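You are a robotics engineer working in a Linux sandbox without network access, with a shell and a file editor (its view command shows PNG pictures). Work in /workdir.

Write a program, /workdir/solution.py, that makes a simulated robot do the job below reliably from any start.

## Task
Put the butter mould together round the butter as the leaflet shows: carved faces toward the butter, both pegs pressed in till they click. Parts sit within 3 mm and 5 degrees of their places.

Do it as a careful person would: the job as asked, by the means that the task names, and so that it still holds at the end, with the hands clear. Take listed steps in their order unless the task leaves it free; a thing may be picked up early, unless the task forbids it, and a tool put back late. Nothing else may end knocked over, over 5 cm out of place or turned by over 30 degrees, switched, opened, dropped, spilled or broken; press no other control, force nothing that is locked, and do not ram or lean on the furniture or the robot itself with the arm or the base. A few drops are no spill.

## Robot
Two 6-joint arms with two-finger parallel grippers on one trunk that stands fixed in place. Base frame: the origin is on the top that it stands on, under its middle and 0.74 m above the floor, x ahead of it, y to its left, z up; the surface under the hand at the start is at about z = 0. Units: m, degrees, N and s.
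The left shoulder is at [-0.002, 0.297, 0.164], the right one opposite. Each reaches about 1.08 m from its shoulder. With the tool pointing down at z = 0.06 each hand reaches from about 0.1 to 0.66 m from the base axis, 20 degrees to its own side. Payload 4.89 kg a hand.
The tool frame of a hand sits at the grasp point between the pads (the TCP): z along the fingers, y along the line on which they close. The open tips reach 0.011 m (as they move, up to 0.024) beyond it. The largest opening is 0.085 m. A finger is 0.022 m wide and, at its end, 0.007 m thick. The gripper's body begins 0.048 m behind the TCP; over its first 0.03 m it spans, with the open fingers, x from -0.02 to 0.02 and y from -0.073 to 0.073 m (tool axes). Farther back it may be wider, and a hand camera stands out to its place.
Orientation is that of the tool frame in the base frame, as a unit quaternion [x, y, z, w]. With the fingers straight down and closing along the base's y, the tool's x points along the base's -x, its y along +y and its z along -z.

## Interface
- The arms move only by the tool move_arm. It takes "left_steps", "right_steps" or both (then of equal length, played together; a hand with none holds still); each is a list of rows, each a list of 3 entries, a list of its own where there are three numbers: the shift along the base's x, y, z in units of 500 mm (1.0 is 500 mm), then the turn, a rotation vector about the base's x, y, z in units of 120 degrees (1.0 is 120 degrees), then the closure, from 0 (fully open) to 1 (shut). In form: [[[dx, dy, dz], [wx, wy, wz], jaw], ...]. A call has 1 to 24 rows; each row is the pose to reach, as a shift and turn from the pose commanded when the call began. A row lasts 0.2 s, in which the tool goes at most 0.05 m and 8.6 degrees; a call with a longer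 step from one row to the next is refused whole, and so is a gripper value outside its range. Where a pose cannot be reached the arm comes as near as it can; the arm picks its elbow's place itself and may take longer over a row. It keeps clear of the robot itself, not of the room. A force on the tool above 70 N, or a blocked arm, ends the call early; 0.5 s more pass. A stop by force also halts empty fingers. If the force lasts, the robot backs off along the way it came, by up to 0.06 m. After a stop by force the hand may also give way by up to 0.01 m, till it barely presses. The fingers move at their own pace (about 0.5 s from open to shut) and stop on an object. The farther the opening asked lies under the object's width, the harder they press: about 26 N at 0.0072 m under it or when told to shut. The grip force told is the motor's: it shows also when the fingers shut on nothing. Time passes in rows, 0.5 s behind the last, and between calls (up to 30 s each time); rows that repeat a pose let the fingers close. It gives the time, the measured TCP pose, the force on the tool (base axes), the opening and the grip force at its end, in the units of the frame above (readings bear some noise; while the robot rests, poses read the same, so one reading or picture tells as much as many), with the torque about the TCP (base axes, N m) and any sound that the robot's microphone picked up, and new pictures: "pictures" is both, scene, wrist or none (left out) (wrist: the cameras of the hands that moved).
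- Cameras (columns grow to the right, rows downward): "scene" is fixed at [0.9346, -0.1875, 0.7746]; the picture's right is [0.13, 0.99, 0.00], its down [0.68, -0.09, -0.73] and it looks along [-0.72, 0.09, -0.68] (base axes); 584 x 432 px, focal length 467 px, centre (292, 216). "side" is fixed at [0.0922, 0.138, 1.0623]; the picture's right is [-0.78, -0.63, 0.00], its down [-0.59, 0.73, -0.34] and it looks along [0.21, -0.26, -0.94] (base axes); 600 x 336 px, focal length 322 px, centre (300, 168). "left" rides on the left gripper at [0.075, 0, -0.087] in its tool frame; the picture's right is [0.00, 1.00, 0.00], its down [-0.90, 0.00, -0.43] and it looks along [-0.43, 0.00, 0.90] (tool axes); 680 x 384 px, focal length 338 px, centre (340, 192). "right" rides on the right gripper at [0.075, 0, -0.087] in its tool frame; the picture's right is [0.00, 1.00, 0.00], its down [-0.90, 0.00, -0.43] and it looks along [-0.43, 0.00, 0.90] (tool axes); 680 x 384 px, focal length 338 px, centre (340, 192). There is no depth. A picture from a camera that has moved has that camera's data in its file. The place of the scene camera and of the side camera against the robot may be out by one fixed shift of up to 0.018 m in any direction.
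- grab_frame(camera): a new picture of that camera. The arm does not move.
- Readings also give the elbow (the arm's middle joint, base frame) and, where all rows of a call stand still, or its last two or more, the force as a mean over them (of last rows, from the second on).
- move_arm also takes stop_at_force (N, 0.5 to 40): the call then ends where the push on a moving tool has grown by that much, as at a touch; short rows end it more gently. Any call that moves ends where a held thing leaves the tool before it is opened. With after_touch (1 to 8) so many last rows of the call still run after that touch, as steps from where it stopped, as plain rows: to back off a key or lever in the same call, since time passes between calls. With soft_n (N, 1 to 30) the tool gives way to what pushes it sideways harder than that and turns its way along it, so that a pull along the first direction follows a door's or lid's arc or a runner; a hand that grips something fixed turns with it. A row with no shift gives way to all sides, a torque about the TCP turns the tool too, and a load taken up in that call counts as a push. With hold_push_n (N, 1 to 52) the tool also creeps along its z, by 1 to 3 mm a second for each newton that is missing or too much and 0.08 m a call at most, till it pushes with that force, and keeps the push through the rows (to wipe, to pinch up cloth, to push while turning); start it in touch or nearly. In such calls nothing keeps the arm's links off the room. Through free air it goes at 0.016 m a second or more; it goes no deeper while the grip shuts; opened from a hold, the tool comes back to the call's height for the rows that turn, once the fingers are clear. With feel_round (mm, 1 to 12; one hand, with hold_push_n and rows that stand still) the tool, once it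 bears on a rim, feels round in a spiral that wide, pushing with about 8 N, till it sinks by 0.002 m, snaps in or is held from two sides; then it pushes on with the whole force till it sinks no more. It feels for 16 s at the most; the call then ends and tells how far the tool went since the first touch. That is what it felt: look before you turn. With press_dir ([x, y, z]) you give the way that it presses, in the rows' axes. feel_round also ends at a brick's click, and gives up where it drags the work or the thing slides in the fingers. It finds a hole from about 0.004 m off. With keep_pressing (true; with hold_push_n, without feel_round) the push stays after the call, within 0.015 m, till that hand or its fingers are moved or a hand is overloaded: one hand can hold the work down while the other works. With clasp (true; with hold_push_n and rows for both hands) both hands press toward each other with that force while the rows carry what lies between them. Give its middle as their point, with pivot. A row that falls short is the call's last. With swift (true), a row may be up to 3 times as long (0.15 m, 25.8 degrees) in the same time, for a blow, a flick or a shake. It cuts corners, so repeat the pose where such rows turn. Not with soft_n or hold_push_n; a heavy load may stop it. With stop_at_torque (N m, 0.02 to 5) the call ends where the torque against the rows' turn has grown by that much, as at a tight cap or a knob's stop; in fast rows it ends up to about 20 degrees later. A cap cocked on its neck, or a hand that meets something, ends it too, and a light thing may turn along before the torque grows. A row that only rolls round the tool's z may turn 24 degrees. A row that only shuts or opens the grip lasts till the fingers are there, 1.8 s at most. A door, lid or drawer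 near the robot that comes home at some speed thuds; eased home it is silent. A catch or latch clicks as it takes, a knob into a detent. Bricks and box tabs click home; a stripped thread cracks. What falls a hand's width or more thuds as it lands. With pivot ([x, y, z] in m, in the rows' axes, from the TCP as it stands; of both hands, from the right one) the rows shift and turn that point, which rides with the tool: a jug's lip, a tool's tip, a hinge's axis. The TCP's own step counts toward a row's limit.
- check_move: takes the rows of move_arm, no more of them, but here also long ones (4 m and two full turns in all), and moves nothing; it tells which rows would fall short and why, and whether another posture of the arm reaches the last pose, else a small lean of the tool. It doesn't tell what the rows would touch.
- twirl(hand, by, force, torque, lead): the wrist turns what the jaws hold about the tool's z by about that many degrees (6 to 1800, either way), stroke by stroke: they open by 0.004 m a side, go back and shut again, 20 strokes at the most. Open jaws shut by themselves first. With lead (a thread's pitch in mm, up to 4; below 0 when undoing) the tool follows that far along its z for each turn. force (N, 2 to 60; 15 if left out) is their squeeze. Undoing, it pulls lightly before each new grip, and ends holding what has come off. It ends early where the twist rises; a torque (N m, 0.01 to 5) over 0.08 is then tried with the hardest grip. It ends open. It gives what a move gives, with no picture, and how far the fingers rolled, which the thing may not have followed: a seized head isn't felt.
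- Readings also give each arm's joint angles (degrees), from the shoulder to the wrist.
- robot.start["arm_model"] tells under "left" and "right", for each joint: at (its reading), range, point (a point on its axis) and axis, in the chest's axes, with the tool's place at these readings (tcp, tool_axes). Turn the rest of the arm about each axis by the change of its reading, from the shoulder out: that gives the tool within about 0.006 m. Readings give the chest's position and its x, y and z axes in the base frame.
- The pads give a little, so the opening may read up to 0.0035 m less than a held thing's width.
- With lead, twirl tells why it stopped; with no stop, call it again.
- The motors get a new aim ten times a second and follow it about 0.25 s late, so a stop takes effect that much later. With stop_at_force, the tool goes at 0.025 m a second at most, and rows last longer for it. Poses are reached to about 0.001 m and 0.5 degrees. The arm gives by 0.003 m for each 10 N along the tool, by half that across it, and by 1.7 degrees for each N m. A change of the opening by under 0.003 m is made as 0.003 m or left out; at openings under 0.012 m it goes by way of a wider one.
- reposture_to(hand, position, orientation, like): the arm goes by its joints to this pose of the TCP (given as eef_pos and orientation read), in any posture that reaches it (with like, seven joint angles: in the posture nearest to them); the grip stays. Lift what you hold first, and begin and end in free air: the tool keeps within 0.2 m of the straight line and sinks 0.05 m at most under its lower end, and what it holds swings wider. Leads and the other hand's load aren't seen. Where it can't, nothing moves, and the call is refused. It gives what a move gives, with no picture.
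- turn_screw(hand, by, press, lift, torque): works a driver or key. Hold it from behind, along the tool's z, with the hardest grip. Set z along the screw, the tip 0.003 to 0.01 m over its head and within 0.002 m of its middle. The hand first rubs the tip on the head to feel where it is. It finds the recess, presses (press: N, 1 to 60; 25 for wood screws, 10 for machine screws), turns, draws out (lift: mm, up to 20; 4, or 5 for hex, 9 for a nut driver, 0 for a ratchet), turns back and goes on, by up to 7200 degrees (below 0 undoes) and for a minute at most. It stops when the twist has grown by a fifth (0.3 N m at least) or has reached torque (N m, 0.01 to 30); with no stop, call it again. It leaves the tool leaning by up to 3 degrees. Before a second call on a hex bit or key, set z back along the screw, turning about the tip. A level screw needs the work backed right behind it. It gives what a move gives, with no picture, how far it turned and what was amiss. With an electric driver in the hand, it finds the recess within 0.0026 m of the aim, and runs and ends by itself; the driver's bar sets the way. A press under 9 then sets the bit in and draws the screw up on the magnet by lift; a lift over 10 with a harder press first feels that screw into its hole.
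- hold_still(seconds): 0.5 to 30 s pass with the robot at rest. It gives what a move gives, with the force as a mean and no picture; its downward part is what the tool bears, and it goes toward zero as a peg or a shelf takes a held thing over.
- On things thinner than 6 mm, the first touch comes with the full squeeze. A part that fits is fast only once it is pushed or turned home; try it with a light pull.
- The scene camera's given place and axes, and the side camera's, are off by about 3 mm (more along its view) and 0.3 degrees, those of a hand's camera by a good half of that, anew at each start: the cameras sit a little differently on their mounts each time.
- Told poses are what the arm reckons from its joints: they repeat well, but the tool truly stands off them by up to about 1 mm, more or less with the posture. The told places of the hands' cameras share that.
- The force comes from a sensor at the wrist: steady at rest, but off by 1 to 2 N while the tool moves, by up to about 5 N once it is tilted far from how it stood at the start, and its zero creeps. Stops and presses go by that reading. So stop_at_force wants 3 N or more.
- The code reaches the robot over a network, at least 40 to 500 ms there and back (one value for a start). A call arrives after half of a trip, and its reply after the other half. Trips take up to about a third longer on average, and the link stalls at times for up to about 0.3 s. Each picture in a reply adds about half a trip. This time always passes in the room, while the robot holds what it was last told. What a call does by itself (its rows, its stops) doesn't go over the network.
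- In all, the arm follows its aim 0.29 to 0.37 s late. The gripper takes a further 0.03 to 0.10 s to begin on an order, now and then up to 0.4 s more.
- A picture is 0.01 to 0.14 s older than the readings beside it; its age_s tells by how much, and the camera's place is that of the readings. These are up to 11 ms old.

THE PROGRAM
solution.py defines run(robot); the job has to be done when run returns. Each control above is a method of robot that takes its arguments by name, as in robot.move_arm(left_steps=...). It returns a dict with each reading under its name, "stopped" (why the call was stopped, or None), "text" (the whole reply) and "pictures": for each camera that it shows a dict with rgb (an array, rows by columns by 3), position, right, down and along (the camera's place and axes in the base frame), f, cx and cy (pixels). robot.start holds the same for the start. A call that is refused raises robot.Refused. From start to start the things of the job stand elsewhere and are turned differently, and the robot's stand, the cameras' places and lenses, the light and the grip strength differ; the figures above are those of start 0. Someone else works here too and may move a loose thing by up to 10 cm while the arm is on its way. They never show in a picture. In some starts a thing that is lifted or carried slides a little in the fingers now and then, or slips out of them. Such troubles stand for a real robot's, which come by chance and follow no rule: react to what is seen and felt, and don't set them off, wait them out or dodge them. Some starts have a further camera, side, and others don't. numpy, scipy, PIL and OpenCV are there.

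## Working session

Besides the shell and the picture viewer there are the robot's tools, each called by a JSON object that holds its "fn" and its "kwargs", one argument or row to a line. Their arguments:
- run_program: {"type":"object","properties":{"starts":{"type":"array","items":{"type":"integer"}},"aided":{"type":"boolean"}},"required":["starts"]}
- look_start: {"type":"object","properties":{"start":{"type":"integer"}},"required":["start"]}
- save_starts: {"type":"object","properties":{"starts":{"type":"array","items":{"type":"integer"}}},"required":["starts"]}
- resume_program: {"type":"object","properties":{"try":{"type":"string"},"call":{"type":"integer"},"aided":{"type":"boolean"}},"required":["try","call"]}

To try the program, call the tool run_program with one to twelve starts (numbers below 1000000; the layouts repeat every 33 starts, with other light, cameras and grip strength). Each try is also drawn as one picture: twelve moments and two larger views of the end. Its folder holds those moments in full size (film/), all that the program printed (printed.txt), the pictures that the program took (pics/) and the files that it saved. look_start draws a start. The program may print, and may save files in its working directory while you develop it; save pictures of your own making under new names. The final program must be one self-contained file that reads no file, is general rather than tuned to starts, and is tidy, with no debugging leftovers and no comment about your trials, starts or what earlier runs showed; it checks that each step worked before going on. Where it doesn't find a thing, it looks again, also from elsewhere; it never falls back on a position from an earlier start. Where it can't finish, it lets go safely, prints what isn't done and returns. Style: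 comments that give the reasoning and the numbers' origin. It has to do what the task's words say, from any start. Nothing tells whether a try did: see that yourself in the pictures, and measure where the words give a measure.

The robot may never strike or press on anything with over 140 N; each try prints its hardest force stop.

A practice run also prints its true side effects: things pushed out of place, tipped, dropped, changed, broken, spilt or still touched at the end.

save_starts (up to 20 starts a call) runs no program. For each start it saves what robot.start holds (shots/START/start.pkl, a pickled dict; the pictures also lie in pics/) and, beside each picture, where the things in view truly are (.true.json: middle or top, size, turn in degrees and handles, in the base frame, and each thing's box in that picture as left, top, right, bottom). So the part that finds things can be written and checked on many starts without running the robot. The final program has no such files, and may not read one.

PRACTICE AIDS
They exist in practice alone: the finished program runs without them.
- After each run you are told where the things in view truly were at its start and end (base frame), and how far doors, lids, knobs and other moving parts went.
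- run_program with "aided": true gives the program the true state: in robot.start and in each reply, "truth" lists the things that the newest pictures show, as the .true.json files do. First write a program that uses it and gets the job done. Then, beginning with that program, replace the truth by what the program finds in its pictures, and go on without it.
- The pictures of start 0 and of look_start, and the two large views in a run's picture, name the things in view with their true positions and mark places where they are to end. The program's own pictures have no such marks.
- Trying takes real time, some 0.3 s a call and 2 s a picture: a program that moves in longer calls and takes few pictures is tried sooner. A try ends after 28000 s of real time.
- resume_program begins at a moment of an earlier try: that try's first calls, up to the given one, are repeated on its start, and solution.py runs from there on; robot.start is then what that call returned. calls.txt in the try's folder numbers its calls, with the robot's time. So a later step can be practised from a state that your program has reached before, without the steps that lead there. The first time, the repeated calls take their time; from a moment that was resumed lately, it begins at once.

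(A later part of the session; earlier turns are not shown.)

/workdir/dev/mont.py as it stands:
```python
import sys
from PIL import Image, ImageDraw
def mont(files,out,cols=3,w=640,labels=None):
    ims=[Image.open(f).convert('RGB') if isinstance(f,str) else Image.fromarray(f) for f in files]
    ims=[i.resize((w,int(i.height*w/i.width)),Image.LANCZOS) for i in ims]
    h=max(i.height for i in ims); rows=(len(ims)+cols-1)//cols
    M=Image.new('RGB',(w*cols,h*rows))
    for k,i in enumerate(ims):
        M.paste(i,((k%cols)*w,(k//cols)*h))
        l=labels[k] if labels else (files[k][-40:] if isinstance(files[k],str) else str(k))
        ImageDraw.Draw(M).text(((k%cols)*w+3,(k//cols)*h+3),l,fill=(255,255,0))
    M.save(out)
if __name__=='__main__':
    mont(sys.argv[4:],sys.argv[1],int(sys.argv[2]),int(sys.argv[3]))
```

View /workdir/dev/a.png

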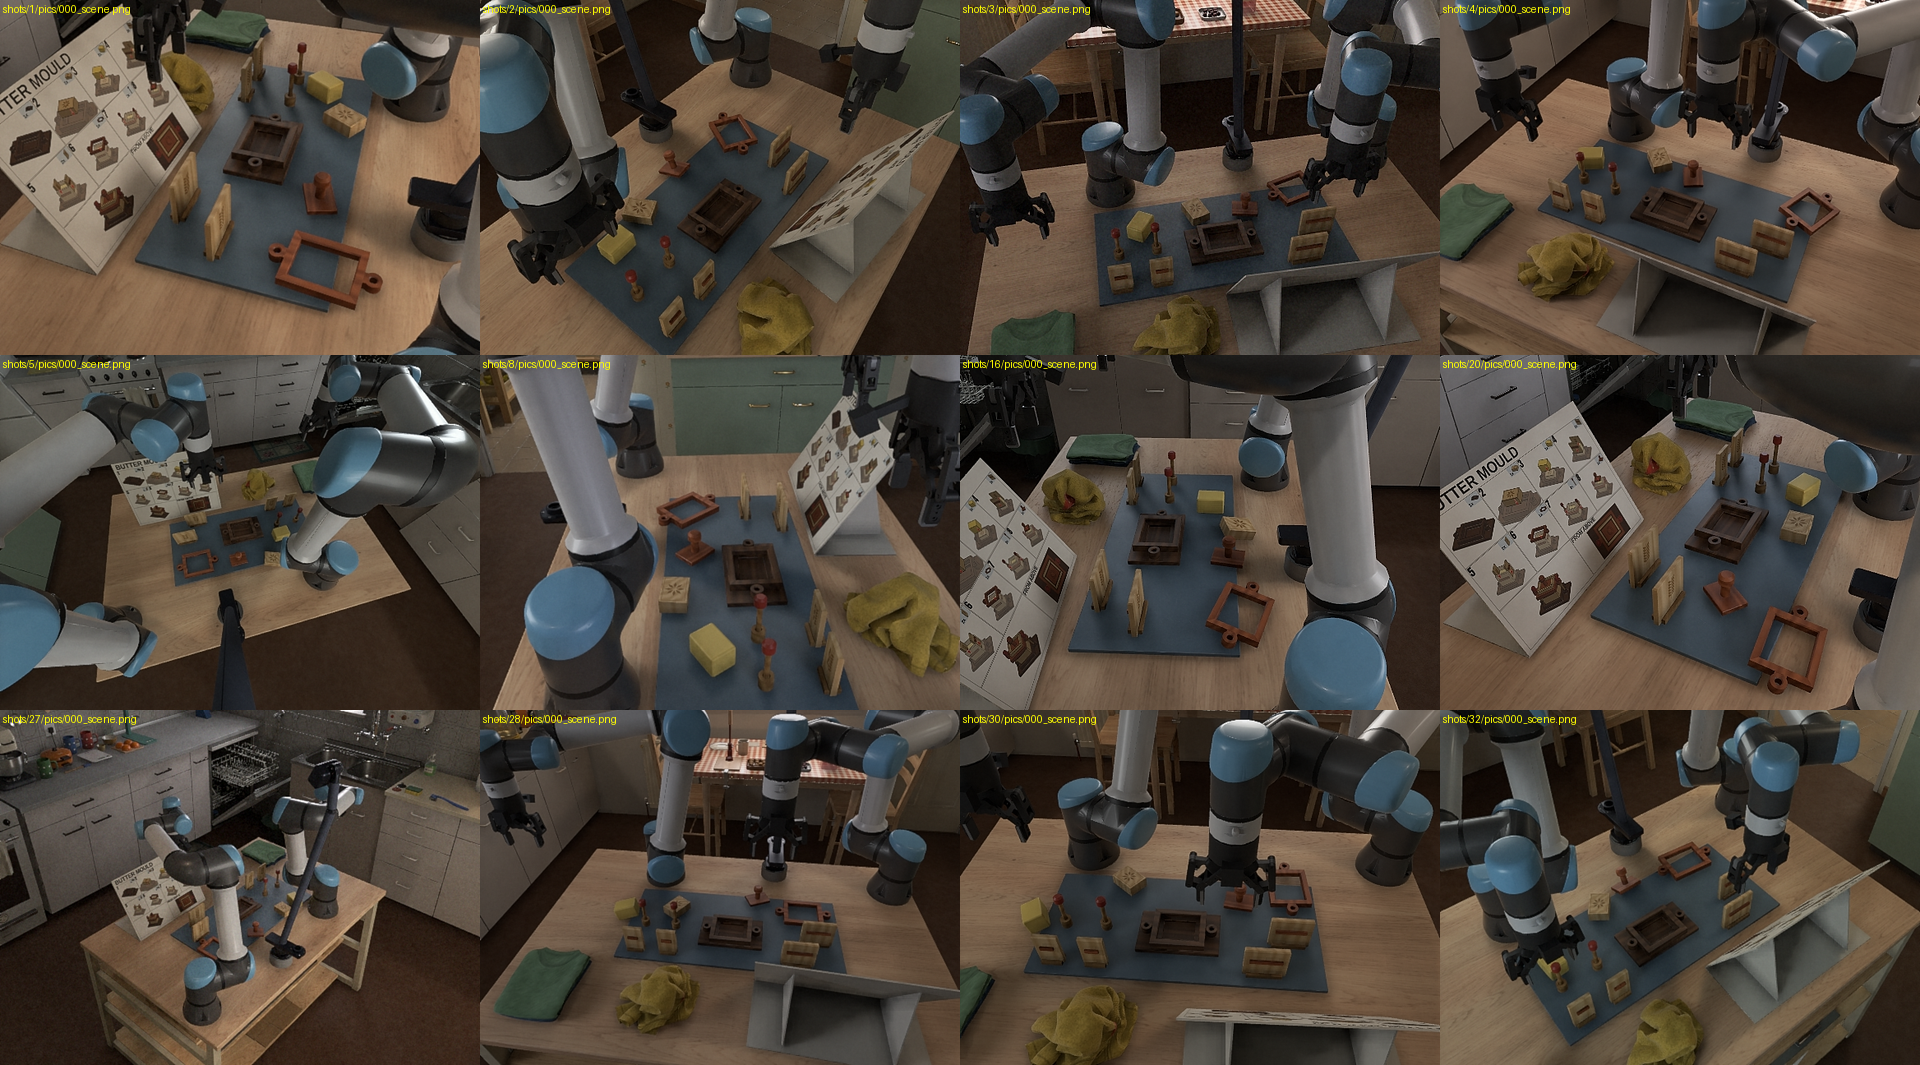

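```bash
cd /workdir; cat > dev/kin.py <<'E'
import numpy as np, pickle
from scipy.spatial.transform import Rotation as Rot
from scipy.optimize import least_squares
st=pickle.load(open('/workdir/shots/0/start.pkl','rb'))
def fk(side,q,st=st):
    m=st['arm_model'][side]; c=np.array(st['chest position'])
    R=np.eye(3); t=np.zeros(3); pts=[]
    for i in range(7):
        p=np.array(m['point'][i]); pts.append(R@p+t+c)
        if i==2: continue
        r=Rot.from_rotvec(np.array(m['axis'][i])*np.radians(q[i]-m['at'][i])).as_matrix()
        t=t+R@(p-r@p); R=R@r
    return R@np.array(m['tcp'])+t+c, R@np.array(m['tool_axes']).T, np.array(pts)
def ik(side,p,R,q0=None):
    m=st['arm_model'][side]; idx=[0,1,3,4,5,6]
    rg=np.array(m['range'])[idx]
    def f(x):
        q=np.zeros(7); q[idx]=x
        a,B,_=fk(side,q)
        return np.r_[a-p,0.2*Rot.from_matrix(B@R.T).as_rotvec()]
    r=least_squares(f,np.array(m['at'] if q0 is None else q0)[idx],bounds=(rg[:,0],rg[:,1]))
    q=np.zeros(7); q[idx]=r.x
    return q,np.linalg.norm(r.fun)
if __name__=='__main__':
    D=np.diag([-1.,1,-1])
    np.set_printoptions(precision=1,suppress=True)
    for p in [(0.15,-0.311,0.04),(0.181,-0.357,0.04),(0.22,-0.36,0.04),(0.271,-0.435,0.04),(0.297,-0.492,0.04),(0.271,-0.375,0.04),(0.271,-0.375,0.2),(0.34,-0.315,0.1),(0.34,-0.415,0.1),(0.448,-0.415,0.1),(0.448,-0.315,0.1),(0.35,-0.135,0.1),(0.448,0.065,0.1),(0.363,0.125,0.1),(0.2,0.18,0.02),(0.136,0.117,0.02),(0.15,-0.09,0.06)]:
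        print(p,*[(s,)+(lambda r:(r[0],round(r[1]*1000,1)))(ik(s,np.array(p),D)) for s in ('left','right')],sep='\n    ')
    for s in range(33):
        x=pickle.load(open(f'/workdir/shots/{s}/start.pkl','rb'))
        print(s,x['chest position'],x['arm_model']['left']['point'][0],x['left_orientation'],x['right_orientation'],x['left_joint angles'],x['right_joint angles'])
E
python3 dev/kin.py
```

```text
(0.15, -0.311, 0.04)
    ('left', array([ 72.5,  42.2,   0. ,  78. , 120.2,  90. ,  72.5]), np.float64(0.0))
    ('right', array([-20.9, -91.6,   0. , 162.2,  70.7,  90. , -20.9]), np.float64(0.0))
(0.181, -0.357, 0.04)
    ('left', array([ 71.3,  48.5,   0. ,  66.1, 114.6,  90. ,  71.3]), np.float64(0.0))
    ('right', array([-47.3, -95. ,   0. , 161.6,  66.5,  90.3, -47.3]), np.float64(1.6))
(0.22, -0.36, 0.04)
    ('left', array([ 68.7,  49.9,   0. ,  63.5, 113.4,  90. ,  68.7]), np.float64(0.0))
    ('right', array([-31.1, -63. ,   0. , 164. , 101. ,  90. , -31.1]), np.float64(0.1))
(0.271, -0.435, 0.04)
    ('left', array([67.4, 64.5,  0. , 34.9, 99.5, 90. , 67.4]), np.float64(0.0))
    ('right', array([-43.4, -38.5,   0. , 161.7, 123.2,  90. , -43.4]), np.float64(0.0))
(0.297, -0.492, 0.04)
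    ('left', array([67.1, 81.3,  0. ,  2. , 86.5, 89.5, 67.1]), np.float64(14.9))
    ('right', array([-49.7, -24.8,   0. , 157.9, 133.1,  90. , -49.7]), np.float64(0.0))
(0.271, -0.375, 0.04)
    ('left', array([ 65.8,  53.8,   0. ,  56.1, 109.9,  90. ,  65.8]), np.float64(0.0))
    ('right', array([-26.3, -36.6,   0. , 161.3, 124.7,  90. , -26.4]), np.float64(0.0))
(0.271, -0.375, 0.2)
    ('left', array([65.8, 48.7,  0. , 41.6, 90.3, 90. , 65.8]), np.float64(0.0))
    ('right', array([-26.3, -49.4,   0. , 139.2,  89.7,  90. , -26.4]), np.float64(0.0))
(0.34, -0.315, 0.1)
    ('left', array([ 59.3,  45.3,   0. ,  62.7, 108. ,  90. ,  59.3]), np.float64(0.0))
    ('right', array([ -6.1, -22.1,   0. , 145.5, 123.4,  90. ,  -6.1]), np.float64(0.0))
(0.34, -0.415, 0.1)
    ('left', array([62.7, 63. ,  0. , 29.2, 92.2, 90. , 62.7]), np.float64(0.0))
    ('right', array([-27.6, -26.6,   0. , 147.6, 121. ,  90. , -27.6]), np.float64(0.0))
(0.448, -0.415, 0.1)
    ('left', array([56.6, 76.8,  0. ,  2. , 80.6, 89.7, 56.6]), np.float64(8.1))
    ('right', array([-19.5,  -5.7,   0. , 134.3, 128.6,  90. , -19.5]), np.float64(0.0))
(0.448, -0.315, 0.1)
    ('left', array([ 52.9,  52.4,   0. ,  49.6, 102. ,  90. ,  52.9]), np.float64(0.0))
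    ('right', array([ -4.3,  -3.5,   0. , 132.4, 128.9,  90. ,  -4.3]), np.float64(0.0))
(0.35, -0.135, 0.1)
    ('left', array([ 50.1,  24.9,   0. ,  97. , 121.9,  90. ,  50.1]), np.float64(0.0))
    ('right', array([ 25.3,  -2.8,   0. , 131.8, 128.9,  90. ,  25.3]), np.float64(0.0))
(0.448, 0.065, 0.1)
    ('left', array([ 27.7,  13. ,   0. , 114. , 127. ,  90. ,  27.7]), np.float64(0.0))
    ('right', array([ 38.9,  24.3,   0. ,  97.9, 122.3,  90. ,  38.9]), np.float64(0.0))
(0.363, 0.125, 0.1)
    ('left', array([ 25.8,  -0.5,   0. , 129.5, 129. ,  90. ,  25.8]), np.float64(0.0))
    ('right', array([ 48.5,  24.6,   0. ,  97.5, 122.1,  90. ,  48.5]), np.float64(0.0))
(0.2, 0.18, 0.02)
    ('left', array([ 30.9, -11.6,   0. , 155.9, 144.3,  90. ,  30.9]), np.float64(0.0))
    ('right', array([ 64.3,  30.5,   0. , 102.7, 133.2,  90. ,  64.3]), np.float64(0.0))
(0.136, 0.117, 0.02)
    ('left', array([ 50.5,  -4.9,   0. , 151. , 146.1,  90. ,  50.5]), np.float64(0.0))
    ('right', array([ 67.6,  22.9,   0. , 115.5, 138.4,  90. ,  67.6]), np.float64(0.0))
(0.15, -0.09, 0.06)
    ('left', array([ 65. ,  15.9,   0. , 117.7, 133.7,  90. ,  65. ]), np.float64(0.0))
    ('right', array([ 51.7,  -7.6,   0. , 143.9, 136.2,  90. ,  51.7]), np.float64(0.0))
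0 [0.0001, -0.0, 0.1639] [0.06, 0.42, 0.0] [0.0, 1.0, 0.0, 0.0] [0.0, 1.0, 0.0, 0.0] [26.6, 18.6, 0.0, 69.6, 88.2, 90.0, 26.6] [-23.0, -12.5, 0.0, 107.1, 94.6, 90.0, -23.0]
1 [-0.0001, 0.0, 0.164] [0.06, 0.42, 0.0] [0.001, 1.0, 0.0, 0.0] [-0.001, 1.0, -0.001, 0.0] [30.8, 10.1, 0.0, 89.3, 99.5, 90.0, 30.7] [-26.3, -21.3, 0.0, 114.5, 93.2, 90.1, -26.4]
2 [-0.0, 0.0002, 0.1642] [0.06, 0.42, 0.0] [0.0, 1.0, 0.0, 0.0] [0.0, 1.0, 0.0, 0.0] [26.9, 19.0, 0.0, 67.9, 86.9, 90.0, 26.9] [-35.6, -24.1, 0.0, 106.4, 82.3, 90.0, -35.5]
3 [-0.0, 0.0, 0.1639] [0.06, 0.42, 0.0] [0.0, 1.0, 0.0, 0.0] [0.0, 1.0, 0.0, 0.001] [25.2, 17.0, 0.0, 69.5, 86.5, 89.9, 25.2] [-37.3, -4.5, 0.0, 100.0, 95.5, 89.9, -37.3]
4 [0.0, -0.0001, 0.1639] [0.06, 0.42, 0.0] [0.0, 1.0, -0.001, 0.0] [0.0, 1.0, 0.0, 0.0] [39.5, 5.8, 0.0, 85.2, 91.1, 90.0, 39.5] [-19.8, -8.7, 0.0, 104.0, 95.2, 90.0, -19.8]
5 [-0.0, 0.0001, 0.1639] [0.06, 0.42, 0.0] [-0.001, 1.0, 0.0, 0.001] [0.0, 1.0, 0.0, 0.0] [39.2, 5.6, 0.0, 85.3, 90.9, 90.0, 39.3] [-25.0, -1.0, 0.0, 94.9, 93.9, 90.0, -25.0]
6 [0.0001, -0.0001, 0.164] [0.06, 0.42, 0.0] [0.0, 1.0, 0.0, 0.0] [0.0, 1.0, -0.002, -0.001] [24.0, 15.7, 0.0, 79.8, 95.5, 90.0, 24.0] [-77.9, -20.8, 0.0, 117.7, 97.1, 90.1, -77.9]
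7 [0.0001, 0.0, 0.1639] [0.06, 0.42, 0.0] [-0.001, 1.0, 0.0, 0.001] [0.0, 1.0, 0.0, 0.0] [23.4, 14.8, 0.0, 75.3, 90.2, 90.0, 23.5] [-20.5, -14.9, 0.0, 103.1, 88.2, 90.0, -20.5]
8 [0.0, 0.0, 0.164] [0.06, 0.42, 0.0] [0.0, 1.0, 0.0, -0.001] [0.0, 1.0, 0.0, 0.0] [27.5, 19.7, 0.0, 66.6, 86.3, 89.9, 27.5] [-16.0, -9.2, 0.0, 96.6, 87.4, 90.0, -15.9]
9 [0.0002, -0.0001, 0.164] [0.06, 0.42, 0.0] [0.0, 1.0, 0.0, 0.0] [0.0, 1.0, -0.001, 0.0] [23.5, 15.9, 0.0, 85.1, 101.0, 90.0, 23.5] [-28.7, -11.9, 0.0, 100.7, 88.9, 90.0, -28.7]
10 [-0.0001, -0.0, 0.1641] [0.06, 0.42, 0.0] [0.0, 1.0, 0.0, 0.0] [0.0, 1.0, -0.001, 0.0] [33.6, 13.4, 0.0, 84.4, 97.7, 90.0, 33.6] [-35.8, -17.2, 0.0, 114.3, 97.2, 90.1, -35.9]
11 [0.0, -0.0, 0.1642] [0.06, 0.42, 0.0] [0.0, 1.0, -0.001, -0.001] [0.0, 1.0, 0.0, 0.0] [22.3, 13.6, 0.0, 74.4, 87.9, 89.9, 22.3] [-75.9, -20.4, 0.0, 117.5, 97.1, 90.0, -76.0]
12 [-0.0001, 0.0, 0.164] [0.06, 0.42, 0.0] [0.0, 1.0, 0.0, 0.0] [0.0, 1.0, 0.001, 0.0] [41.4, 8.2, 0.0, 80.8, 89.0, 90.0, 41.4] [-96.1, -20.3, 0.0, 111.6, 91.2, 90.0, -96.1]
13 [-0.0002, -0.0001, 0.1639] [0.06, 0.42, 0.0] [0.001, 1.0, -0.001, 0.0] [0.0, 1.0, 0.0, 0.001] [32.5, 12.4, 0.0, 88.0, 100.4, 90.0, 32.5] [-18.9, -1.1, 0.0, 94.9, 93.9, 90.0, -18.9]
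14 [-0.0, 0.0001, 0.1641] [0.06, 0.42, 0.0] [-0.001, 1.0, 0.0, 0.001] [0.0, 1.0, 0.0, 0.0] [24.2, 16.8, 0.0, 83.7, 100.6, 90.0, 24.3] [-17.3, -2.3, 0.0, 101.4, 99.1, 90.0, -17.3]
15 [0.0001, -0.0001, 0.164] [0.06, 0.42, 0.0] [0.0, 1.0, 0.0, 0.0] [0.0, 1.0, -0.001, 0.001] [30.9, 23.7, 0.0, 67.7, 91.3, 90.0, 30.8] [-31.9, -13.3, 0.0, 110.7, 97.5, 90.0, -31.9]
16 [0.0001, 0.0, 0.164] [0.06, 0.42, 0.0] [0.0, 1.0, 0.0, 0.0] [-0.001, 1.0, -0.003, 0.001] [24.5, 16.2, 0.0, 70.8, 87.1, 90.0, 24.5] [-11.9, -10.0, 0.0, 97.2, 87.3, 90.3, -12.0]
17 [0.0001, -0.0002, 0.1641] [0.06, 0.42, 0.0] [0.0, 1.0, 0.0, 0.0] [-0.001, 1.0, -0.001, 0.0] [24.5, 16.2, 0.0, 71.4, 87.5, 90.0, 24.5] [-16.5, -12.3, 0.0, 103.6, 91.3, 90.1, -16.6]
18 [-0.0, -0.0001, 0.1639] [0.06, 0.42, 0.0] [0.0, 1.0, 0.0, 0.0] [0.001, 1.0, 0.001, 0.0] [23.1, 23.3, 0.0, 72.4, 95.6, 90.0, 23.1] [-31.5, -7.8, 0.0, 107.0, 99.2, 89.9, -31.4]
19 [-0.0002, -0.0, 0.164] [0.06, 0.42, 0.0] [0.0, 1.0, 0.0, 0.0] [0.0, 1.0, 0.0, 0.0] [25.6, 17.5, 0.0, 68.2, 85.6, 90.0, 25.5] [-23.5, -14.3, 0.0, 106.0, 91.7, 90.0, -23.5]
20 [0.0, -0.0001, 0.1639] [0.06, 0.42, 0.0] [0.0, 1.0, 0.0, 0.0] [0.001, 1.0, 0.0, 0.001] [39.2, 5.5, 0.0, 83.7, 89.3, 90.0, 39.2] [-27.4, 0.2, 0.0, 102.0, 102.3, 90.0, -27.3]
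21 [0.0002, -0.0, 0.1639] [0.06, 0.42, 0.0] [0.001, 1.0, 0.0, 0.0] [0.0, 1.0, 0.0, 0.0] [26.6, 18.5, 0.0, 74.1, 92.6, 90.0, 26.5] [-22.1, -3.2, 0.0, 100.7, 97.5, 90.0, -22.1]
22 [-0.0, -0.0002, 0.164] [0.06, 0.42, 0.0] [0.0, 1.0, 0.0, 0.0] [0.0, 1.0, 0.0, 0.0] [23.5, 15.1, 0.0, 80.0, 95.1, 90.0, 23.5] [-27.3, -15.6, 0.0, 112.5, 96.9, 90.0, -27.3]
23 [0.0, -0.0002, 0.164] [0.06, 0.42, 0.0] [0.0, 1.0, 0.0, 0.0] [-0.001, 1.0, 0.0, 0.001] [25.5, 17.3, 0.0, 75.4, 92.6, 90.0, 25.5] [-23.6, -20.8, 0.0, 105.3, 84.6, 90.0, -23.7]
24 [0.0, 0.0, 0.164] [0.06, 0.42, 0.0] [0.0, 1.0, 0.001, 0.0] [0.0, 1.0, 0.0, 0.0] [31.4, 24.3, 0.0, 66.5, 90.7, 90.0, 31.4] [-31.5, -8.6, 0.0, 107.8, 99.2, 90.0, -31.4]
25 [-0.0, -0.0, 0.164] [0.06, 0.42, 0.0] [0.001, 1.0, 0.0, 0.0] [0.0, 1.0, 0.0, 0.0] [29.3, 21.7, 0.0, 67.8, 89.5, 90.0, 29.2] [-24.9, -21.2, 0.0, 115.3, 94.0, 90.0, -24.9]
26 [-0.0001, -0.0, 0.164] [0.06, 0.42, 0.0] [-0.001, 1.0, 0.0, -0.001] [0.001, 1.0, 0.0, 0.0] [28.6, 21.0, 0.0, 71.3, 92.2, 90.0, 28.6] [-19.4, -8.3, 0.0, 98.9, 90.6, 90.0, -19.4]
27 [-0.0001, -0.0001, 0.164] [0.06, 0.42, 0.0] [0.0, 1.0, 0.0, 0.0] [0.0, 1.0, 0.0, 0.0] [22.9, 14.4, 0.0, 78.9, 93.2, 90.0, 22.9] [-77.5, -20.7, 0.0, 117.7, 97.0, 90.0, -77.5]
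28 [-0.0001, -0.0, 0.1638] [0.06, 0.42, 0.0] [0.0, 1.0, 0.0, 0.0] [0.0, 1.0, 0.0, 0.0] [40.6, 7.2, 0.0, 81.7, 88.9, 90.0, 40.6] [-70.6, -12.8, 0.0, 110.3, 97.5, 90.0, -70.7]
29 [-0.0001, 0.0001, 0.1639] [0.06, 0.42, 0.0] [0.0, 1.0, 0.0, 0.0] [0.0, 1.0, 0.0, 0.0] [20.9, 23.8, 0.0, 70.2, 94.0, 90.0, 20.9] [-12.4, -13.2, 0.0, 101.5, 88.2, 90.0, -12.4]
30 [-0.0001, 0.0001, 0.164] [0.06, 0.42, 0.0] [0.0, 1.0, -0.001, 0.0] [0.0, 1.0, 0.0, 0.0] [34.4, 14.2, 0.0, 82.9, 97.2, 90.0, 34.5] [-25.7, -23.2, 0.0, 107.6, 84.5, 90.0, -25.7]
31 [-0.0, -0.0, 0.1639] [0.06, 0.42, 0.0] [0.001, 1.0, -0.001, 0.0] [-0.001, 1.0, 0.0, 0.001] [33.4, 13.0, 0.0, 83.6, 96.6, 89.9, 33.3] [-78.4, -20.7, 0.0, 117.8, 97.1, 89.9, -78.5]
32 [-0.0001, -0.0001, 0.1639] [0.06, 0.42, 0.0] [0.0, 1.0, 0.0, 0.0] [0.0, 1.0, 0.0, -0.001] [29.8, 22.4, 0.0, 64.6, 87.0, 90.0, 29.8] [-23.8, -15.1, 0.0, 110.7, 95.5, 90.0, -23.8]
```

```bash
cd /workdir; cat > dev/base0.py <<'E'
import numpy as np, pickle
from scipy.spatial.transform import Rotation as Rot
DOWN=np.diag([-1.,1,-1])
def Rz(d): return Rot.from_euler('z',d,degrees=True).as_matrix()
def Ry(d): return Rot.from_euler('y',d,degrees=True).as_matrix()
def Rx(d): return Rot.from_euler('x',d,degrees=True).as_matrix()
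CAM=np.array([.075,0,-.087]); ALONG=np.array([-.4305,0,.9026])
SHOTS=[]
class Arm:
    def __init__(s,robot,side):
        s.r=robot; s.side=side; s.take(robot.start); s.p=s.mp.copy(); s.R=s.mR.copy(); s.jaw=0.
    def take(s,rep):
        s.rep=rep; s.mp=np.array(rep[s.side+'_eef_pos']); s.mR=Rot.from_quat(rep[s.side+'_orientation']).as_matrix()
        s.f=np.array(rep[s.side+'_force']); s.w=rep[s.side+'_grip_width']
    def rows(s,poses,**kw):
        for i in range(0,len(poses),24):
            ch=poses[i:i+24]
            rows=[[list((p-s.p)/.5),list(Rot.from_matrix(R@s.R.T).as_rotvec(degrees=True)/120),float(j)] for p,R,j in ch]
            rep=s.r.move_arm(**{s.side+'_steps':rows},**kw); s.take(rep)
            s.p,s.R,s.jaw=ch[-1]
            if rep['stopped']:
                print('STOP',rep['stopped']); s.p=s.mp.copy(); break
        return rep
    def go(s,p,R=None,step=.04,turn=7.,jaw=None,**kw):
        p=np.array(p,float); R=s.R if R is None else R
        rv=Rot.from_matrix(R@s.R.T).as_rotvec()
        n=int(max(1,np.ceil(np.linalg.norm(p-s.p)/step),np.ceil(np.degrees(np.linalg.norm(rv))/turn)))
        j=s.jaw if jaw is None else jaw
        return s.rows([(s.p+(p-s.p)*k/n,Rot.from_rotvec(rv*k/n).as_matrix()@s.R,j) for k in range(1,n+1)],**kw)
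    def shot(s,tag=''):
        rep=s.r.grab_frame(camera=s.side)
        pic=dict(rep['pictures'][s.side]); pic.update(tag=tag,side=s.side,tp=s.mp,tR=s.mR,cp=s.p,cR=s.R,truth=rep.get('truth'),w=s.w)
        SHOTS.append(pic)
        print(len(SHOTS)-1,tag,np.round((s.mp-s.p)*1000,1),np.round(Rot.from_matrix(s.mR@s.R.T).as_rotvec(degrees=True),2),s.rep[s.side+'_joint angles'],s.f,s.rep['time'])
        return rep
    def look(s,t,yaw,dist,lean=0,tag=''):
        R=Rz(yaw)@Ry(-lean)@DOWN
        p=np.array(t)-R@ALONG*dist-R@CAM
        s.go(p,R); return s.shot(tag)
def dump(): pickle.dump(SHOTS,open('shots.pkl','wb'))
E
cat dev/base0.py > solution.py; cat >> solution.py <<'E'
def run(robot):
    L=Arm(robot,'left'); R=Arm(robot,'right')
    print([a for a in dir(robot) if not a.startswith('_')])
    R.go([.35,-.7,.3],DOWN)
    L.go([.45,0,.33],DOWN)
    rep=L.look([.6,.018,.13],0,.28,30,'leaflet'); print({k:v for k,v in rep.items() if k!='pictures'}); print(L.rep['text'])
    L.look([.61,.12,.14],0,.19,30,'leaflet')
    L.look([.61,-.08,.14],0,.19,30,'leaflet')
    L.go([.35,-.135,.25],DOWN)
    F=[.35,-.135,.03]
    for y in (0,60,120,180): L.look(F,y,.2,0,'foot')
    L.look(F,90,.14,0,'foot')
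    L.look(F,0,.14,0,'foot')
    L.look(F,0,.34,0,'foot')
    for y in (0,90,180): L.look([.21,-.215,.03],y,.19,0,'block')
    L.look([.21,-.215,.03],90,.25,0,'block')
    for y in (90,0): L.look([.216,-.319,.03],y,.22,0,'butter')
    for y in (0,90,150): L.look([.162,-.058,.03],y,.2,0,'plunger')
    L.go([.25,0,.25],Rz(90)@DOWN)
    for y in (90,0): L.look([.185,.127,.02],y,.18,0,'hoop')
    L.look([.363,.125,.05],0,.17,35,'wide')
    L.go([.3,.125,.25],DOWN)
    L.go([.363,.05,.25],Rz(90)@DOWN)
    L.look([.363,.125,.06],90,.2,30,'wide')
    L.go([.363,.1,.25],Rz(90)@DOWN)
    L.look([.363,.125,.06],180,.19,15,'wide')
    L.go([.363,.1,.3],Rz(90)@DOWN)
    L.go([.4,.45,.3],DOWN)
    R.go([.4,-.365,.3],DOWN)
    R.look([.4,-.365,.06],0,.22,0,'pegs')
    R.go([.4,-.3,.3],Rz(-90)@DOWN)
    R.look([.448,-.315,.06],-90,.19,30,'narrow')
    R.look([.34,-.315,.06],-90,.19,30,'peg')
    R.go([.4,-.3,.3],Rz(-90)@DOWN)
    for y in (-90,0,90): R.look(F,y,.22,0,'foot')
    dump()
E
```

```text
(no output)
```

{"fn": "run_program", "kwargs": {
  "starts": [15],
  "aided": true
}}

```text
start 15: the program ran to its end; ended at 92 s after 72 calls; force stops 0; side effects: none; picture: runs/003_start15/film.png
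truly, at the start (base frame, m): carved rosette block middle [0.21, -0.215, 0.027], turned -90.0 degrees; cold butter pat middle [0.216, -0.319, 0.035], turned -90.0 degrees; wide mould side middle [0.448, 0.065, 0.057], turned -90.0 degrees; wide mould side middle [0.363, 0.125, 0.057], turned -90.0 degrees; narrow mould side middle [0.448, -0.315, 0.057], turned -90.0 degrees; narrow mould side middle [0.448, -0.415, 0.057], turned -90.0 degrees; mould hoop middle [0.185, 0.127, 0.02], turned 112.0 degrees; butter plunger middle [0.162, -0.058, 0.044], turned -73.0 degrees; locking peg middle [0.34, -0.315, 0.064], turned -90.0 degrees; locking peg middle [0.34, -0.415, 0.064], turned -90.0 degrees; butter mould leaflet middle [0.613, 0.018, 0.133], turned -87.0 degrees; folded green t-shirt middle [0.595, -0.62, 0.031], turned 91.0 degrees; folded blue t-shirt middle [0.585, -0.624, 0.01], turned 89.0 degrees; yellow t-shirt middle [0.608, -0.295, 0.032], its own corners (two of the hem, then the upper outer ends) [[0.547, -0.298, 0.002], [0.601, -0.293, 0.001], [0.642, -0.396, 0.001], [0.558, -0.217, 0.001]], the middle of its top edge [0.691, -0.304, 0.003], 19% lying open; butter mould foot middle [0.35, -0.135, 0.027], turned -90.0 degrees; blue dairy board middle [0.32, -0.135, 0.018], turned -90.0 degrees
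truly, at the end (base frame, m): carved rosette block middle [0.21, -0.215, 0.027], turned -90.0 degrees; cold butter pat middle [0.216, -0.319, 0.035], turned -90.0 degrees; wide mould side middle [0.448, 0.065, 0.057], turned -90.0 degrees; wide mould side middle [0.363, 0.125, 0.057], turned -90.0 degrees; narrow mould side middle [0.448, -0.315, 0.057], turned -90.0 degrees; narrow mould side middle [0.448, -0.415, 0.057], turned -90.0 degrees; mould hoop middle [0.185, 0.127, 0.02], turned 112.0 degrees; butter plunger middle [0.162, -0.058, 0.044], turned -73.0 degrees; locking peg middle [0.34, -0.315, 0.064], turned -90.0 degrees; locking peg middle [0.34, -0.415, 0.064], turned -90.0 degrees; butter mould foot middle [0.35, -0.135, 0.027], turned -90.0 degrees; blue dairy board middle [0.32, -0.135, 0.018], turned -90.0 degrees; butter mould leaflet middle [0.613, 0.018, 0.133], turned -87.0 degrees; yellow t-shirt middle [0.608, -0.295, 0.032], its own corners (two of the hem, then the upper outer ends) [[0.547, -0.298, 0.002], [0.601, -0.293, 0.001], [0.642, -0.396, 0.001], [0.558, -0.217, 0.001]], the middle of its top edge [0.691, -0.304, 0.003], 19% lying open
 0.12  -0.24 -54.51] [49.8, 28.6, 0.0, 96.7, 125.3, 90.2, -4.8] [ 0.1 -0.3  0.5] 25.1
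9 foot [-3.9 -7.2  0.2] [  0.24  -0.36 -54.41] [56.3, 14.1, 0.0, 88.4, 102.6, 90.3, 1.9] [ 0.1 -0.1  0.2] 27.2
10 block [ 8.9  5.7 22.6] [  0.24  -0.24 -54.41] [64.6, 25.1, 0.0, 90.6, 115.7, 90.3, 10.2] [-0.1  0.1  0.5] 29.0
11 block [ 2.3 12.7 22.8] [   0.43    0.   -144.41] [64.6, 25.1, 0.0, 90.6, 115.7, 90.3, 10.1] [0.  0.1 0.6] 30.0
12 block [-4.5  5.9 22.8] [ -0.28  -0.28 125.59] [64.6, 25.1, 0.0, 90.6, 115.7, 90.3, 10.1] [-0.1  0.2  0.6] 31.0
13 block [  1.4  34.3 -24.7] [   0.45    0.   -156.08] [64.8, 25.1, 0.0, 89.4, 114.7, 90.3, -1.4] [-0.2  0.1  0.7] 32.4
14 butter [ -4.5 125.4   2.5] [   0.45   -0.   -156.08] [64.8, 25.1, 0.0, 89.4, 114.7, 90.3, -1.3] [-0.2  0.1  0.5] 33.4
15 butter [ 15.1 105.7   2.4] [  0.24  -0.24 -66.59] [64.8, 25.1, 0.0, 89.4, 114.7, 90.3, -1.8] [-0.3 -0.1  0.2] 34.4
16 plunger [ 14.5 106.    2.4] [  0.    -0.36 -66.59] [53.9, -8.9, 0.0, 132.4, 123.9, 90.1, -12.6] [ 0.1 -0.4  0.5] 36.6
17 plunger [ 14.9 105.8   2.6] [  0.34   0.34 -66.46] [53.6, -6.2, 0.0, 130.0, 123.3, 90.2, 77.1] [-0.4  0.3  0.3] 40.0
18 plunger [ 14.8 106.2   2.6] [ -0.2    0.18 -66.65] [51.6, -7.0, 0.0, 130.6, 123.6, 89.8, 135.0] [-0.8  0.1  0.3] 42.6
19 hoop [ 14.9 106.1   2.2] [  0.26   0.26 -66.46] [19.2, -38.5, 0.0, 152.0, 113.5, 90.3, 42.6] [-0.3 -0.2  0.9] 47.1
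20 hoop [ 15.2 105.6   2.5] [  0.12  -0.36 -66.84] [18.5, -40.1, 0.0, 152.5, 112.8, 90.0, -48.3] [0.2 0.  0.8] 50.5
21 wide [-17.4 106.8   0.4] [ 34.54   6.83 -57.08] [18.8, -25.3, 0.0, 159.0, 159.7, 98.6, -49.9] [0.7 0.1 0. ] 52.1
22 wide [-17.  106.4   0.9] [ -6.8   29.37 -59.56] [32.0, -1.2, 0.0, 123.2, 109.6, 108.8, 57.7] [-0.7  0.3  0.3] 58.9
23 wide [-17.9 106.7   0. ] [-12.9   -6.84 -65.4 ] [8.7, -10.0, 0.0, 129.0, 111.8, 88.9, 122.0] [ 0.  -0.2  1. ] 64.0
24 pegs [ 0.   0.3 -0.5] [0. 0. 0.] [-14.6, -23.6, 0.0, 134.6, 111.0, 90.0, -14.5] [ 0.3 -0.3  0.5] 74.7
25 narrow [ 0.2  0.3 -0.1] [-0.23  0.19 -0.22] [18.9, 5.6, 0.0, 120.2, 114.8, 118.3, 111.8] [-0.2 -0.9  1.2] 79.8
26 peg [-0.2 -0.   0.3] [-0.08 -0.08  0.02] [24.5, -6.9, 0.0, 131.7, 111.3, 117.1, 117.7] [ 0.  -1.   0.8] 81.2
27 foot [-0.2  0.1 -0.3] [-0.08 -0.08  0.16] [28.0, -4.8, 0.0, 126.2, 121.4, 90.2, 117.8] [0.3 0.3 0.4] 85.0
28 foot [ 0.2 -0.1 -0.2] [ 0.23  0.   -0.  ] [26.4, -9.2, 0.0, 129.9, 120.7, 89.8, 26.4] [0.7 0.2 0.3] 88.5
29 foot [-0.4 -0.1 -0.3] [0.16 0.16 0.16] [22.4, -9.2, 0.0, 129.9, 120.6, 89.7, -67.8] [0.  0.7 0.4] 91.8
```

```bash
cd /workdir; ls runs/003_start15 runs/003_start15/film; head -c 7000 runs/003_start15/printed.txt; head -40 runs/003_start15/calls.txt
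```

```text
runs/003_start15:
calls.txt
film
film.png
pics
printed.txt
shots.pkl
solution.py

runs/003_start15/film:
00_0s.png
01_5s.png
02_17s.png
03_25s.png
04_31s.png
05_43s.png
06_50s.png
07_64s.png
08_71s.png
09_78s.png
10_92s.png
11_92s.png
['Refused', 'start']
0 leaflet [0.  0.  0.8] [-0.22  0.2  -0.06] [37.9, 4.8, 0.0, 110.4, 139.6, 107.6, 34.1] [ 0.1 -0.1  0.6] 5.0
{'stopped': None, 'text': 'taken', 'taken': '', 'truth': [{'name': 'carved rosette block', 'centre': [0.21, -0.215, 0.027], 'size': [0.075, 0.055, 0.03], 'yaw': -90.0, 'tilt': 0, 'foot_top_z': [0.012, 0.042]}, {'name': 'cold butter pat', 'centre': [0.216, -0.319, 0.035], 'size': [0.072, 0.052, 0.046], 'yaw': -90.0, 'tilt': 0, 'foot_top_z': [0.012, 0.058]}, {'name': 'wide mould side', 'centre': [0.448, 0.065, 0.057], 'size': [0.096, 0.016, 0.09], 'yaw': -90.0, 'tilt': 0, 'foot_top_z': [0.012, 0.102]}, {'name': 'wide mould side', 'centre': [0.363, 0.125, 0.057], 'size': [0.096, 0.016, 0.09], 'yaw': -90.0, 'tilt': 0, 'foot_top_z': [0.012, 0.102]}, {'name': 'narrow mould side', 'centre': [0.448, -0.315, 0.057], 'size': [0.055, 0.016, 0.09], 'yaw': -90.0, 'tilt': 0, 'foot_top_z': [0.012, 0.102]}, {'name': 'narrow mould side', 'centre': [0.448, -0.415, 0.057], 'size': [0.055, 0.016, 0.09], 'yaw': -90.0, 'tilt': 0, 'foot_top_z': [0.012, 0.102]}, {'name': 'mould hoop', 'centre': [0.185, 0.127, 0.02], 'size': [0.184, 0.106, 0.016], 'yaw': 112.0, 'tilt': 0, 'foot_top_z': [0.012, 0.028]}, {'name': 'butter plunger', 'centre': [0.162, -0.058, 0.044], 'size': [0.074, 0.054, 0.063], 'yaw': -73.0, 'tilt': 0, 'foot_top_z': [0.012, 0.075]}, {'name': 'locking peg', 'centre': [0.34, -0.315, 0.064], 'size': [0.022, 0.022, 0.104], 'yaw': -90.0, 'tilt': 0, 'foot_top_z': [0.012, 0.116]}, {'name': 'locking peg', 'centre': [0.34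, -0.415, 0.064], 'size': [0.022, 0.022, 0.104], 'yaw': -90.0, 'tilt': 0, 'foot_top_z': [0.012, 0.116]}, {'name': 'butter mould leaflet', 'centre': [0.613, 0.018, 0.133], 'size': [0.42, 0.193, 0.265], 'yaw': -87.0, 'tilt': 0, 'foot_top_z': [0.0, 0.265]}, {'name': 'butter mould foot', 'centre': [0.35, -0.135, 0.027], 'size': [0.196, 0.12, 0.03], 'yaw': -90.0, 'tilt': 0, 'foot_top_z': [0.012, 0.042]}, {'name': 'blue dairy board', 'centre': [0.32, -0.135, 0.018], 'size': [0.68, 0.32, 0.036], 'yaw': -90.0, 'tilt': 0, 'foot_top_z': [0.0, 0.036]}, {'name': 'folded green t-shirt', 'centre': [0.595, -0.62, 0.031], 'size': [0.189, 0.229, 0.021], 'yaw': 91.0, 'tilt': 0, 'foot_top_z': [0.021, 0.042]}, {'name': 'folded blue t-shirt', 'centre': [0.585, -0.624, 0.01], 'size': [0.189, 0.229, 0.021], 'yaw': 89.0, 'tilt': 0, 'foot_top_z': [-0.002, 0.022]}, {'name': 'yellow t-shirt', 'centre': [0.608, -0.295, 0.032], 'corners': [[0.699, -0.322, 0.002], [0.612, -0.206, 0.002], [0.518, -0.243, 0.019], [0.61, -0.409, 0.004]], 'top_z': 0.112, 'own_corners': [[0.547, -0.298, 0.002], [0.601, -0.293, 0.001], [0.642, -0.396, 0.001], [0.558, -0.217, 0.001]], 'lies_open': 0.19, 'neck': [0.691, -0.304, 0.003]}]}
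time: 5.0
left_eef_pos: [0.4777, 0.018, 0.2516]
left_orientation: [0.0, 0.966, -0.002, 0.257]
left_force: [0.1, -0.1, 0.6]
left_ft_torque: [0.02, 0.02, 0.02]
left_grip_width: 0.0851
left_finger_force: 0.2
left_joint angles: [37.9, 4.8, 0.0, 110.4, 139.6, 107.6, 34.1]
left_elbow: [0.0839, 0.3932, 0.5882]
right_eef_pos: [0.3501, -0.7, 0.2999]
right_orientation: [0.0, 1.0, -0.001, 0.001]
right_force: [0.3, -0.1, -0.1]
right_ft_torque: [0.04, 0.05, -0.01]
right_grip_width: 0.0851
right_finger_force: 0.1
right_joint angles: [-63.4, -15.1, 0.0, 109.9, 94.9, 89.9, -63.4]
right_elbow: [0.017, -0.3181, 0.574]
left joints allow a turn about the tool's z of: [210.0, -140.0]
chest position: [0.0001, -0.0001, 0.164]
chest axes: [[1.0, 0.0, 0.0], [0.0, 1.0, 0.0], [0.0, 0.0, 1.0]]
1 leaflet [0.3 0.2 0.4] [-0.22  0.34 -0.06] [22.0, 6.6, 0.0, 116.3, 150.8, 100.5, 19.3] [ 0.4 -0.4  0.6] 6.7
2 leaflet [-0.3 -0.9  0.1] [0.11 0.34 0.03] [40.4, 23.8, 0.0, 92.3, 139.5, 108.8, 36.6] [ 0.3 -0.1  0.1] 8.4
3 foot [-0.3 -0.2 -0. ] [ 0.11  0.   -0.11] [50.9, 22.7, 0.0, 96.4, 119.0, 90.1, 50.8] [-0.2 -0.2  0.7] 11.9
4 foot [-0.3  0.2  0.2] [0.1  0.06 0.16] [51.0, 24.1, 0.0, 94.3, 118.2, 90.0, 111.2] [-0.2  0.7  0.3] 14.5
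5 foot [-0.1 -0.2  0.1] [ 0.02  0.26 -0.  ] [50.2, 24.7, 0.0, 93.3, 117.9, 89.9, 170.1] [-0.2 -0.2  0.4] 17.1
6 foot [-3.5 -7.5  0.2] [ -0.12   0.24 -54.51] [49.9, 24.6, 0.0, 93.5, 118.0, 89.8, 175.4] [-0.2 -0.2  0.9] 18.4
7 foot [-3.2 -6.9 -0.2] [  0.25   0.08 -54.47] [49.9, 26.4, 0.0, 100.1, 126.3, 90.2, 85.4] [-0.1 -0.4  0.6] 21.8
8 foot [-3.4 -7.2 -0.1] [  0.12  -0.24 -54.51] [49.8, 28.6, 0.0, 96.7, 125.3, 90.2, -4.8] [ 0.1 -0.3  0.5] 25.1
9 foot [-3.9 -7.2  0.2] [  0.24  -0.36 -54.41] [56.3, 14.1, 0.0, 88.4, 102.6, 90.3, 1.9] [ 0.1 -0.1  0.2] 27.2
10 block [ 8.9  5.7 22.6] [  0.24  -0.24 -54.41] [64.6, 25.1, 0.0, 90.6, 115.7, 90.3, 10.2] [-0.1  0.1  0.5] 29.0
11 block [ 2.3 12.7 22.8] [   0.43    0.   -144.41] [64.6, 25.1, 0.0, 90.6, 115.7, 90.3, 10.1] [0.  0.1 0.6] 30.0
12 block [-4.5  5.9 22.8] [ -0.28  -0.28 125.59] [64.6, 25.1, 0.0, 90.6, 115.7, 90.3, 10.1] [-0.1  0.2  0.6] 31.0
13 block [  1.4  34.3 -24.7] [   0.45    0.   -156.08] [64.8, 25.1, 0.0, 89.4, 114.7, 90.3, -1.4] [-0.2  0.1  0.7] 32.4
14 butter [ -4.5 125.4   2.5] [   0.45   -0.   -156.08] [64.8, 25.1, 0.0, 89.4, 114.7, 90.3, -1.3] [-0.2  0.1  0.5] 33.4
15 butter [ 15.1 105.7   2.4] [  0.24  -0.24 -66.59] [64.8, 25.1, 0.0, 89.4, 114.7, 90.3, -1.8] [-0.3 -0.1  0.2] 34.4
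16 plunger [ 14.5 106.    2.4] [  0.    -0.36 -66.59] [53.9, -8.9, 0.0, 132.4, 123.9, 90.1, -12.6] [ 0.1 -0.4  0.5] 36.6
17 plunger [ 14.9 105.8   2.6] [  0.34   0.34 -66.46] [53.6, -6.2, 0.0, 130.0, 123.3, 90.2, 77.1] [-0.4  0.3  0.3] 40.0
18 plunger [ 14.8 106.2   2.6] [ -0.2    0.18 -66.65] [51.6, -7.0, 0.0, 130.6, 123.6, 89.8, 135.0] [-0.8  0.1  0.3] 42.6
19 hoop [ 14.9 106.1   2.2] [  0.26   0.26 -66.46] [19.2, -38.5, 0.0, 152.0, 113.5, 90.3, 42.6] [-0.3 -0.2  0.9] 47.1
20 hoop [ 15.2 105.6   2.5] [  0.12  -0.36 -66.84] [18.5, -40.1, 0.0, 152.5, 112.8, 90.0, -48.3] [0.2 0.  0.8] 50.5
21 wide [-17.4 106.8   0.4] [ 34.54   6.83 -57.08] [18.8, -25.3, 0.0, 159.0, 159.7, 98.6, -49.9] [0.7 0.1 0. ] 52.1
22 wide [-17.  106.4   0.9] [ -6.8   29.37 -59.56] [32.0, -1.2, 0.0, 123.2, 109.6, 108.8, 57.7] [-0.7  0.3  0.3] 58.9
23 wide [-17.9 106.7   0. ] [-12.9   -6.84 -65.4 ] [8.7, -10.0, 0.0, 129.0, 111.8, 88.9, 122.0] [ 0.  -0.2  1. ] 64.0
24 pegs [ 0.   0.3 -0.5] [0. 0. 0.] [-14.6, -23.6, 0.0, 134.6, 111.0, 90.0, -14.5] [ 0.3 -0.3  0.5] 74.7
25 narrow [ 0.2  0.3 -0.1] [-0.23  0.19 -0.22] [18.9, 5.6, 0.0, 120.2, 114.8, 118.3, 111.8] [-0.2 -0.9  1.2] 79.8
26 peg [-0.2 -0.   0.3] [-0.08 -0.08  0.02] [24.5, -6.9, 0.0, 131.7, 111.3, 117.1, 117.7] [ 0.  -1.   0.8] 81.2
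27 foot [-0.2  0.1 -0.3] [-0.08 -0.08  0.16] [28.0, -4.8, 0.0, 126.2, 121.4, 90.2, 117.8] [0.3 0.3 0.4] 85.0
28 foot [ 0.2 -0.1 -0.2] [ 0.23  0.   -0.  ] [26.4, -9.2, 0.0, 129.9, 120.7, 89.8, 26.4] [0.7 0.2 0.3] 88.5
29 foot [-0.4 -0.1 -0.3] [0.16 0.16 0.16] [22.4, -9.2, 0.0, 129.9, 120.6, 89.7, -67.8] [0.  0.7 0.4] 91.8
1 2.1 s move_arm
2 3.4 s move_arm
3 5.0 s move_arm
4 5.1 s grab_frame
5 6.7 s move_arm
6 6.7 s grab_frame
7 8.4 s move_arm
8 8.5 s grab_frame
9 10.4 s move_arm
10 11.9 s move_arm
11 12.0 s grab_frame
12 14.5 s move_arm
13 14.6 s grab_frame
14 17.1 s move_arm
15 17.2 s grab_frame
16 18.4 s move_arm
17 18.4 s grab_frame
18 21.8 s move_arm
19 21.8 s grab_frame
20 25.1 s move_arm
21 25.2 s grab_frame
22 27.2 s move_arm
23 27.2 s grab_frame
24 29.0 s move_arm
25 29.1 s grab_frame
26 30.0 s move_arm
27 30.1 s grab_frame
28 31.0 s move_arm
29 31.1 s grab_frame
30 32.4 s move_arm
31 32.5 s grab_frame
32 33.4 s move_arm
33 33.5 s grab_frame
34 34.4 s move_arm
35 34.5 s grab_frame
36 36.6 s move_arm
37 36.7 s grab_frame
38 40.0 s move_arm
39 40.1 s grab_frame
40 42.6 s move_arm
```

View /workdir/runs/003_start15/film.png

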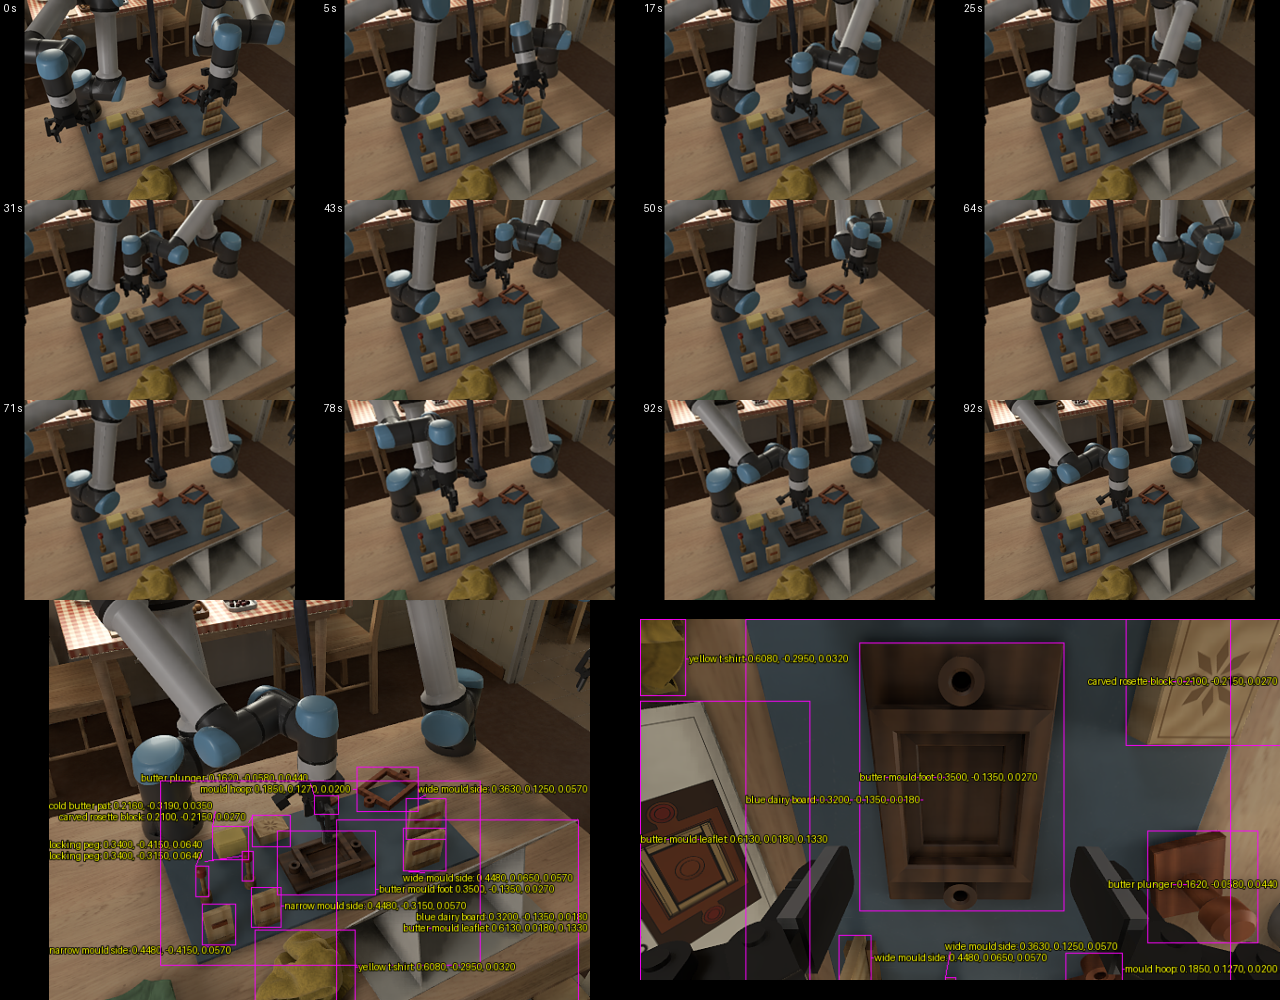

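```bash
cd /workdir; cat > dev/show.py <<'E'
import sys,pickle,numpy as np
sys.path.insert(0,'/workdir/dev')
from mont import mont
S=pickle.load(open(sys.argv[1],'rb'))
idx=[int(a) for a in sys.argv[5:]]
g=lambda im:(255*(im[::-1,::-1]/255.)**0.7).astype(np.uint8)
mont([g(S[i]['rgb']) for i in idx],sys.argv[2],int(sys.argv[3]),int(sys.argv[4]),[f"{i} {S[i].get('tag','')}" for i in idx])
E
P=runs/003_start15/shots.pkl; python3 dev/show.py $P dev/a.png 1 1360 0 2;  python3 dev/show.py $P dev/b.png 2 1000 3 4 7 28
```

```text
(no output)
```

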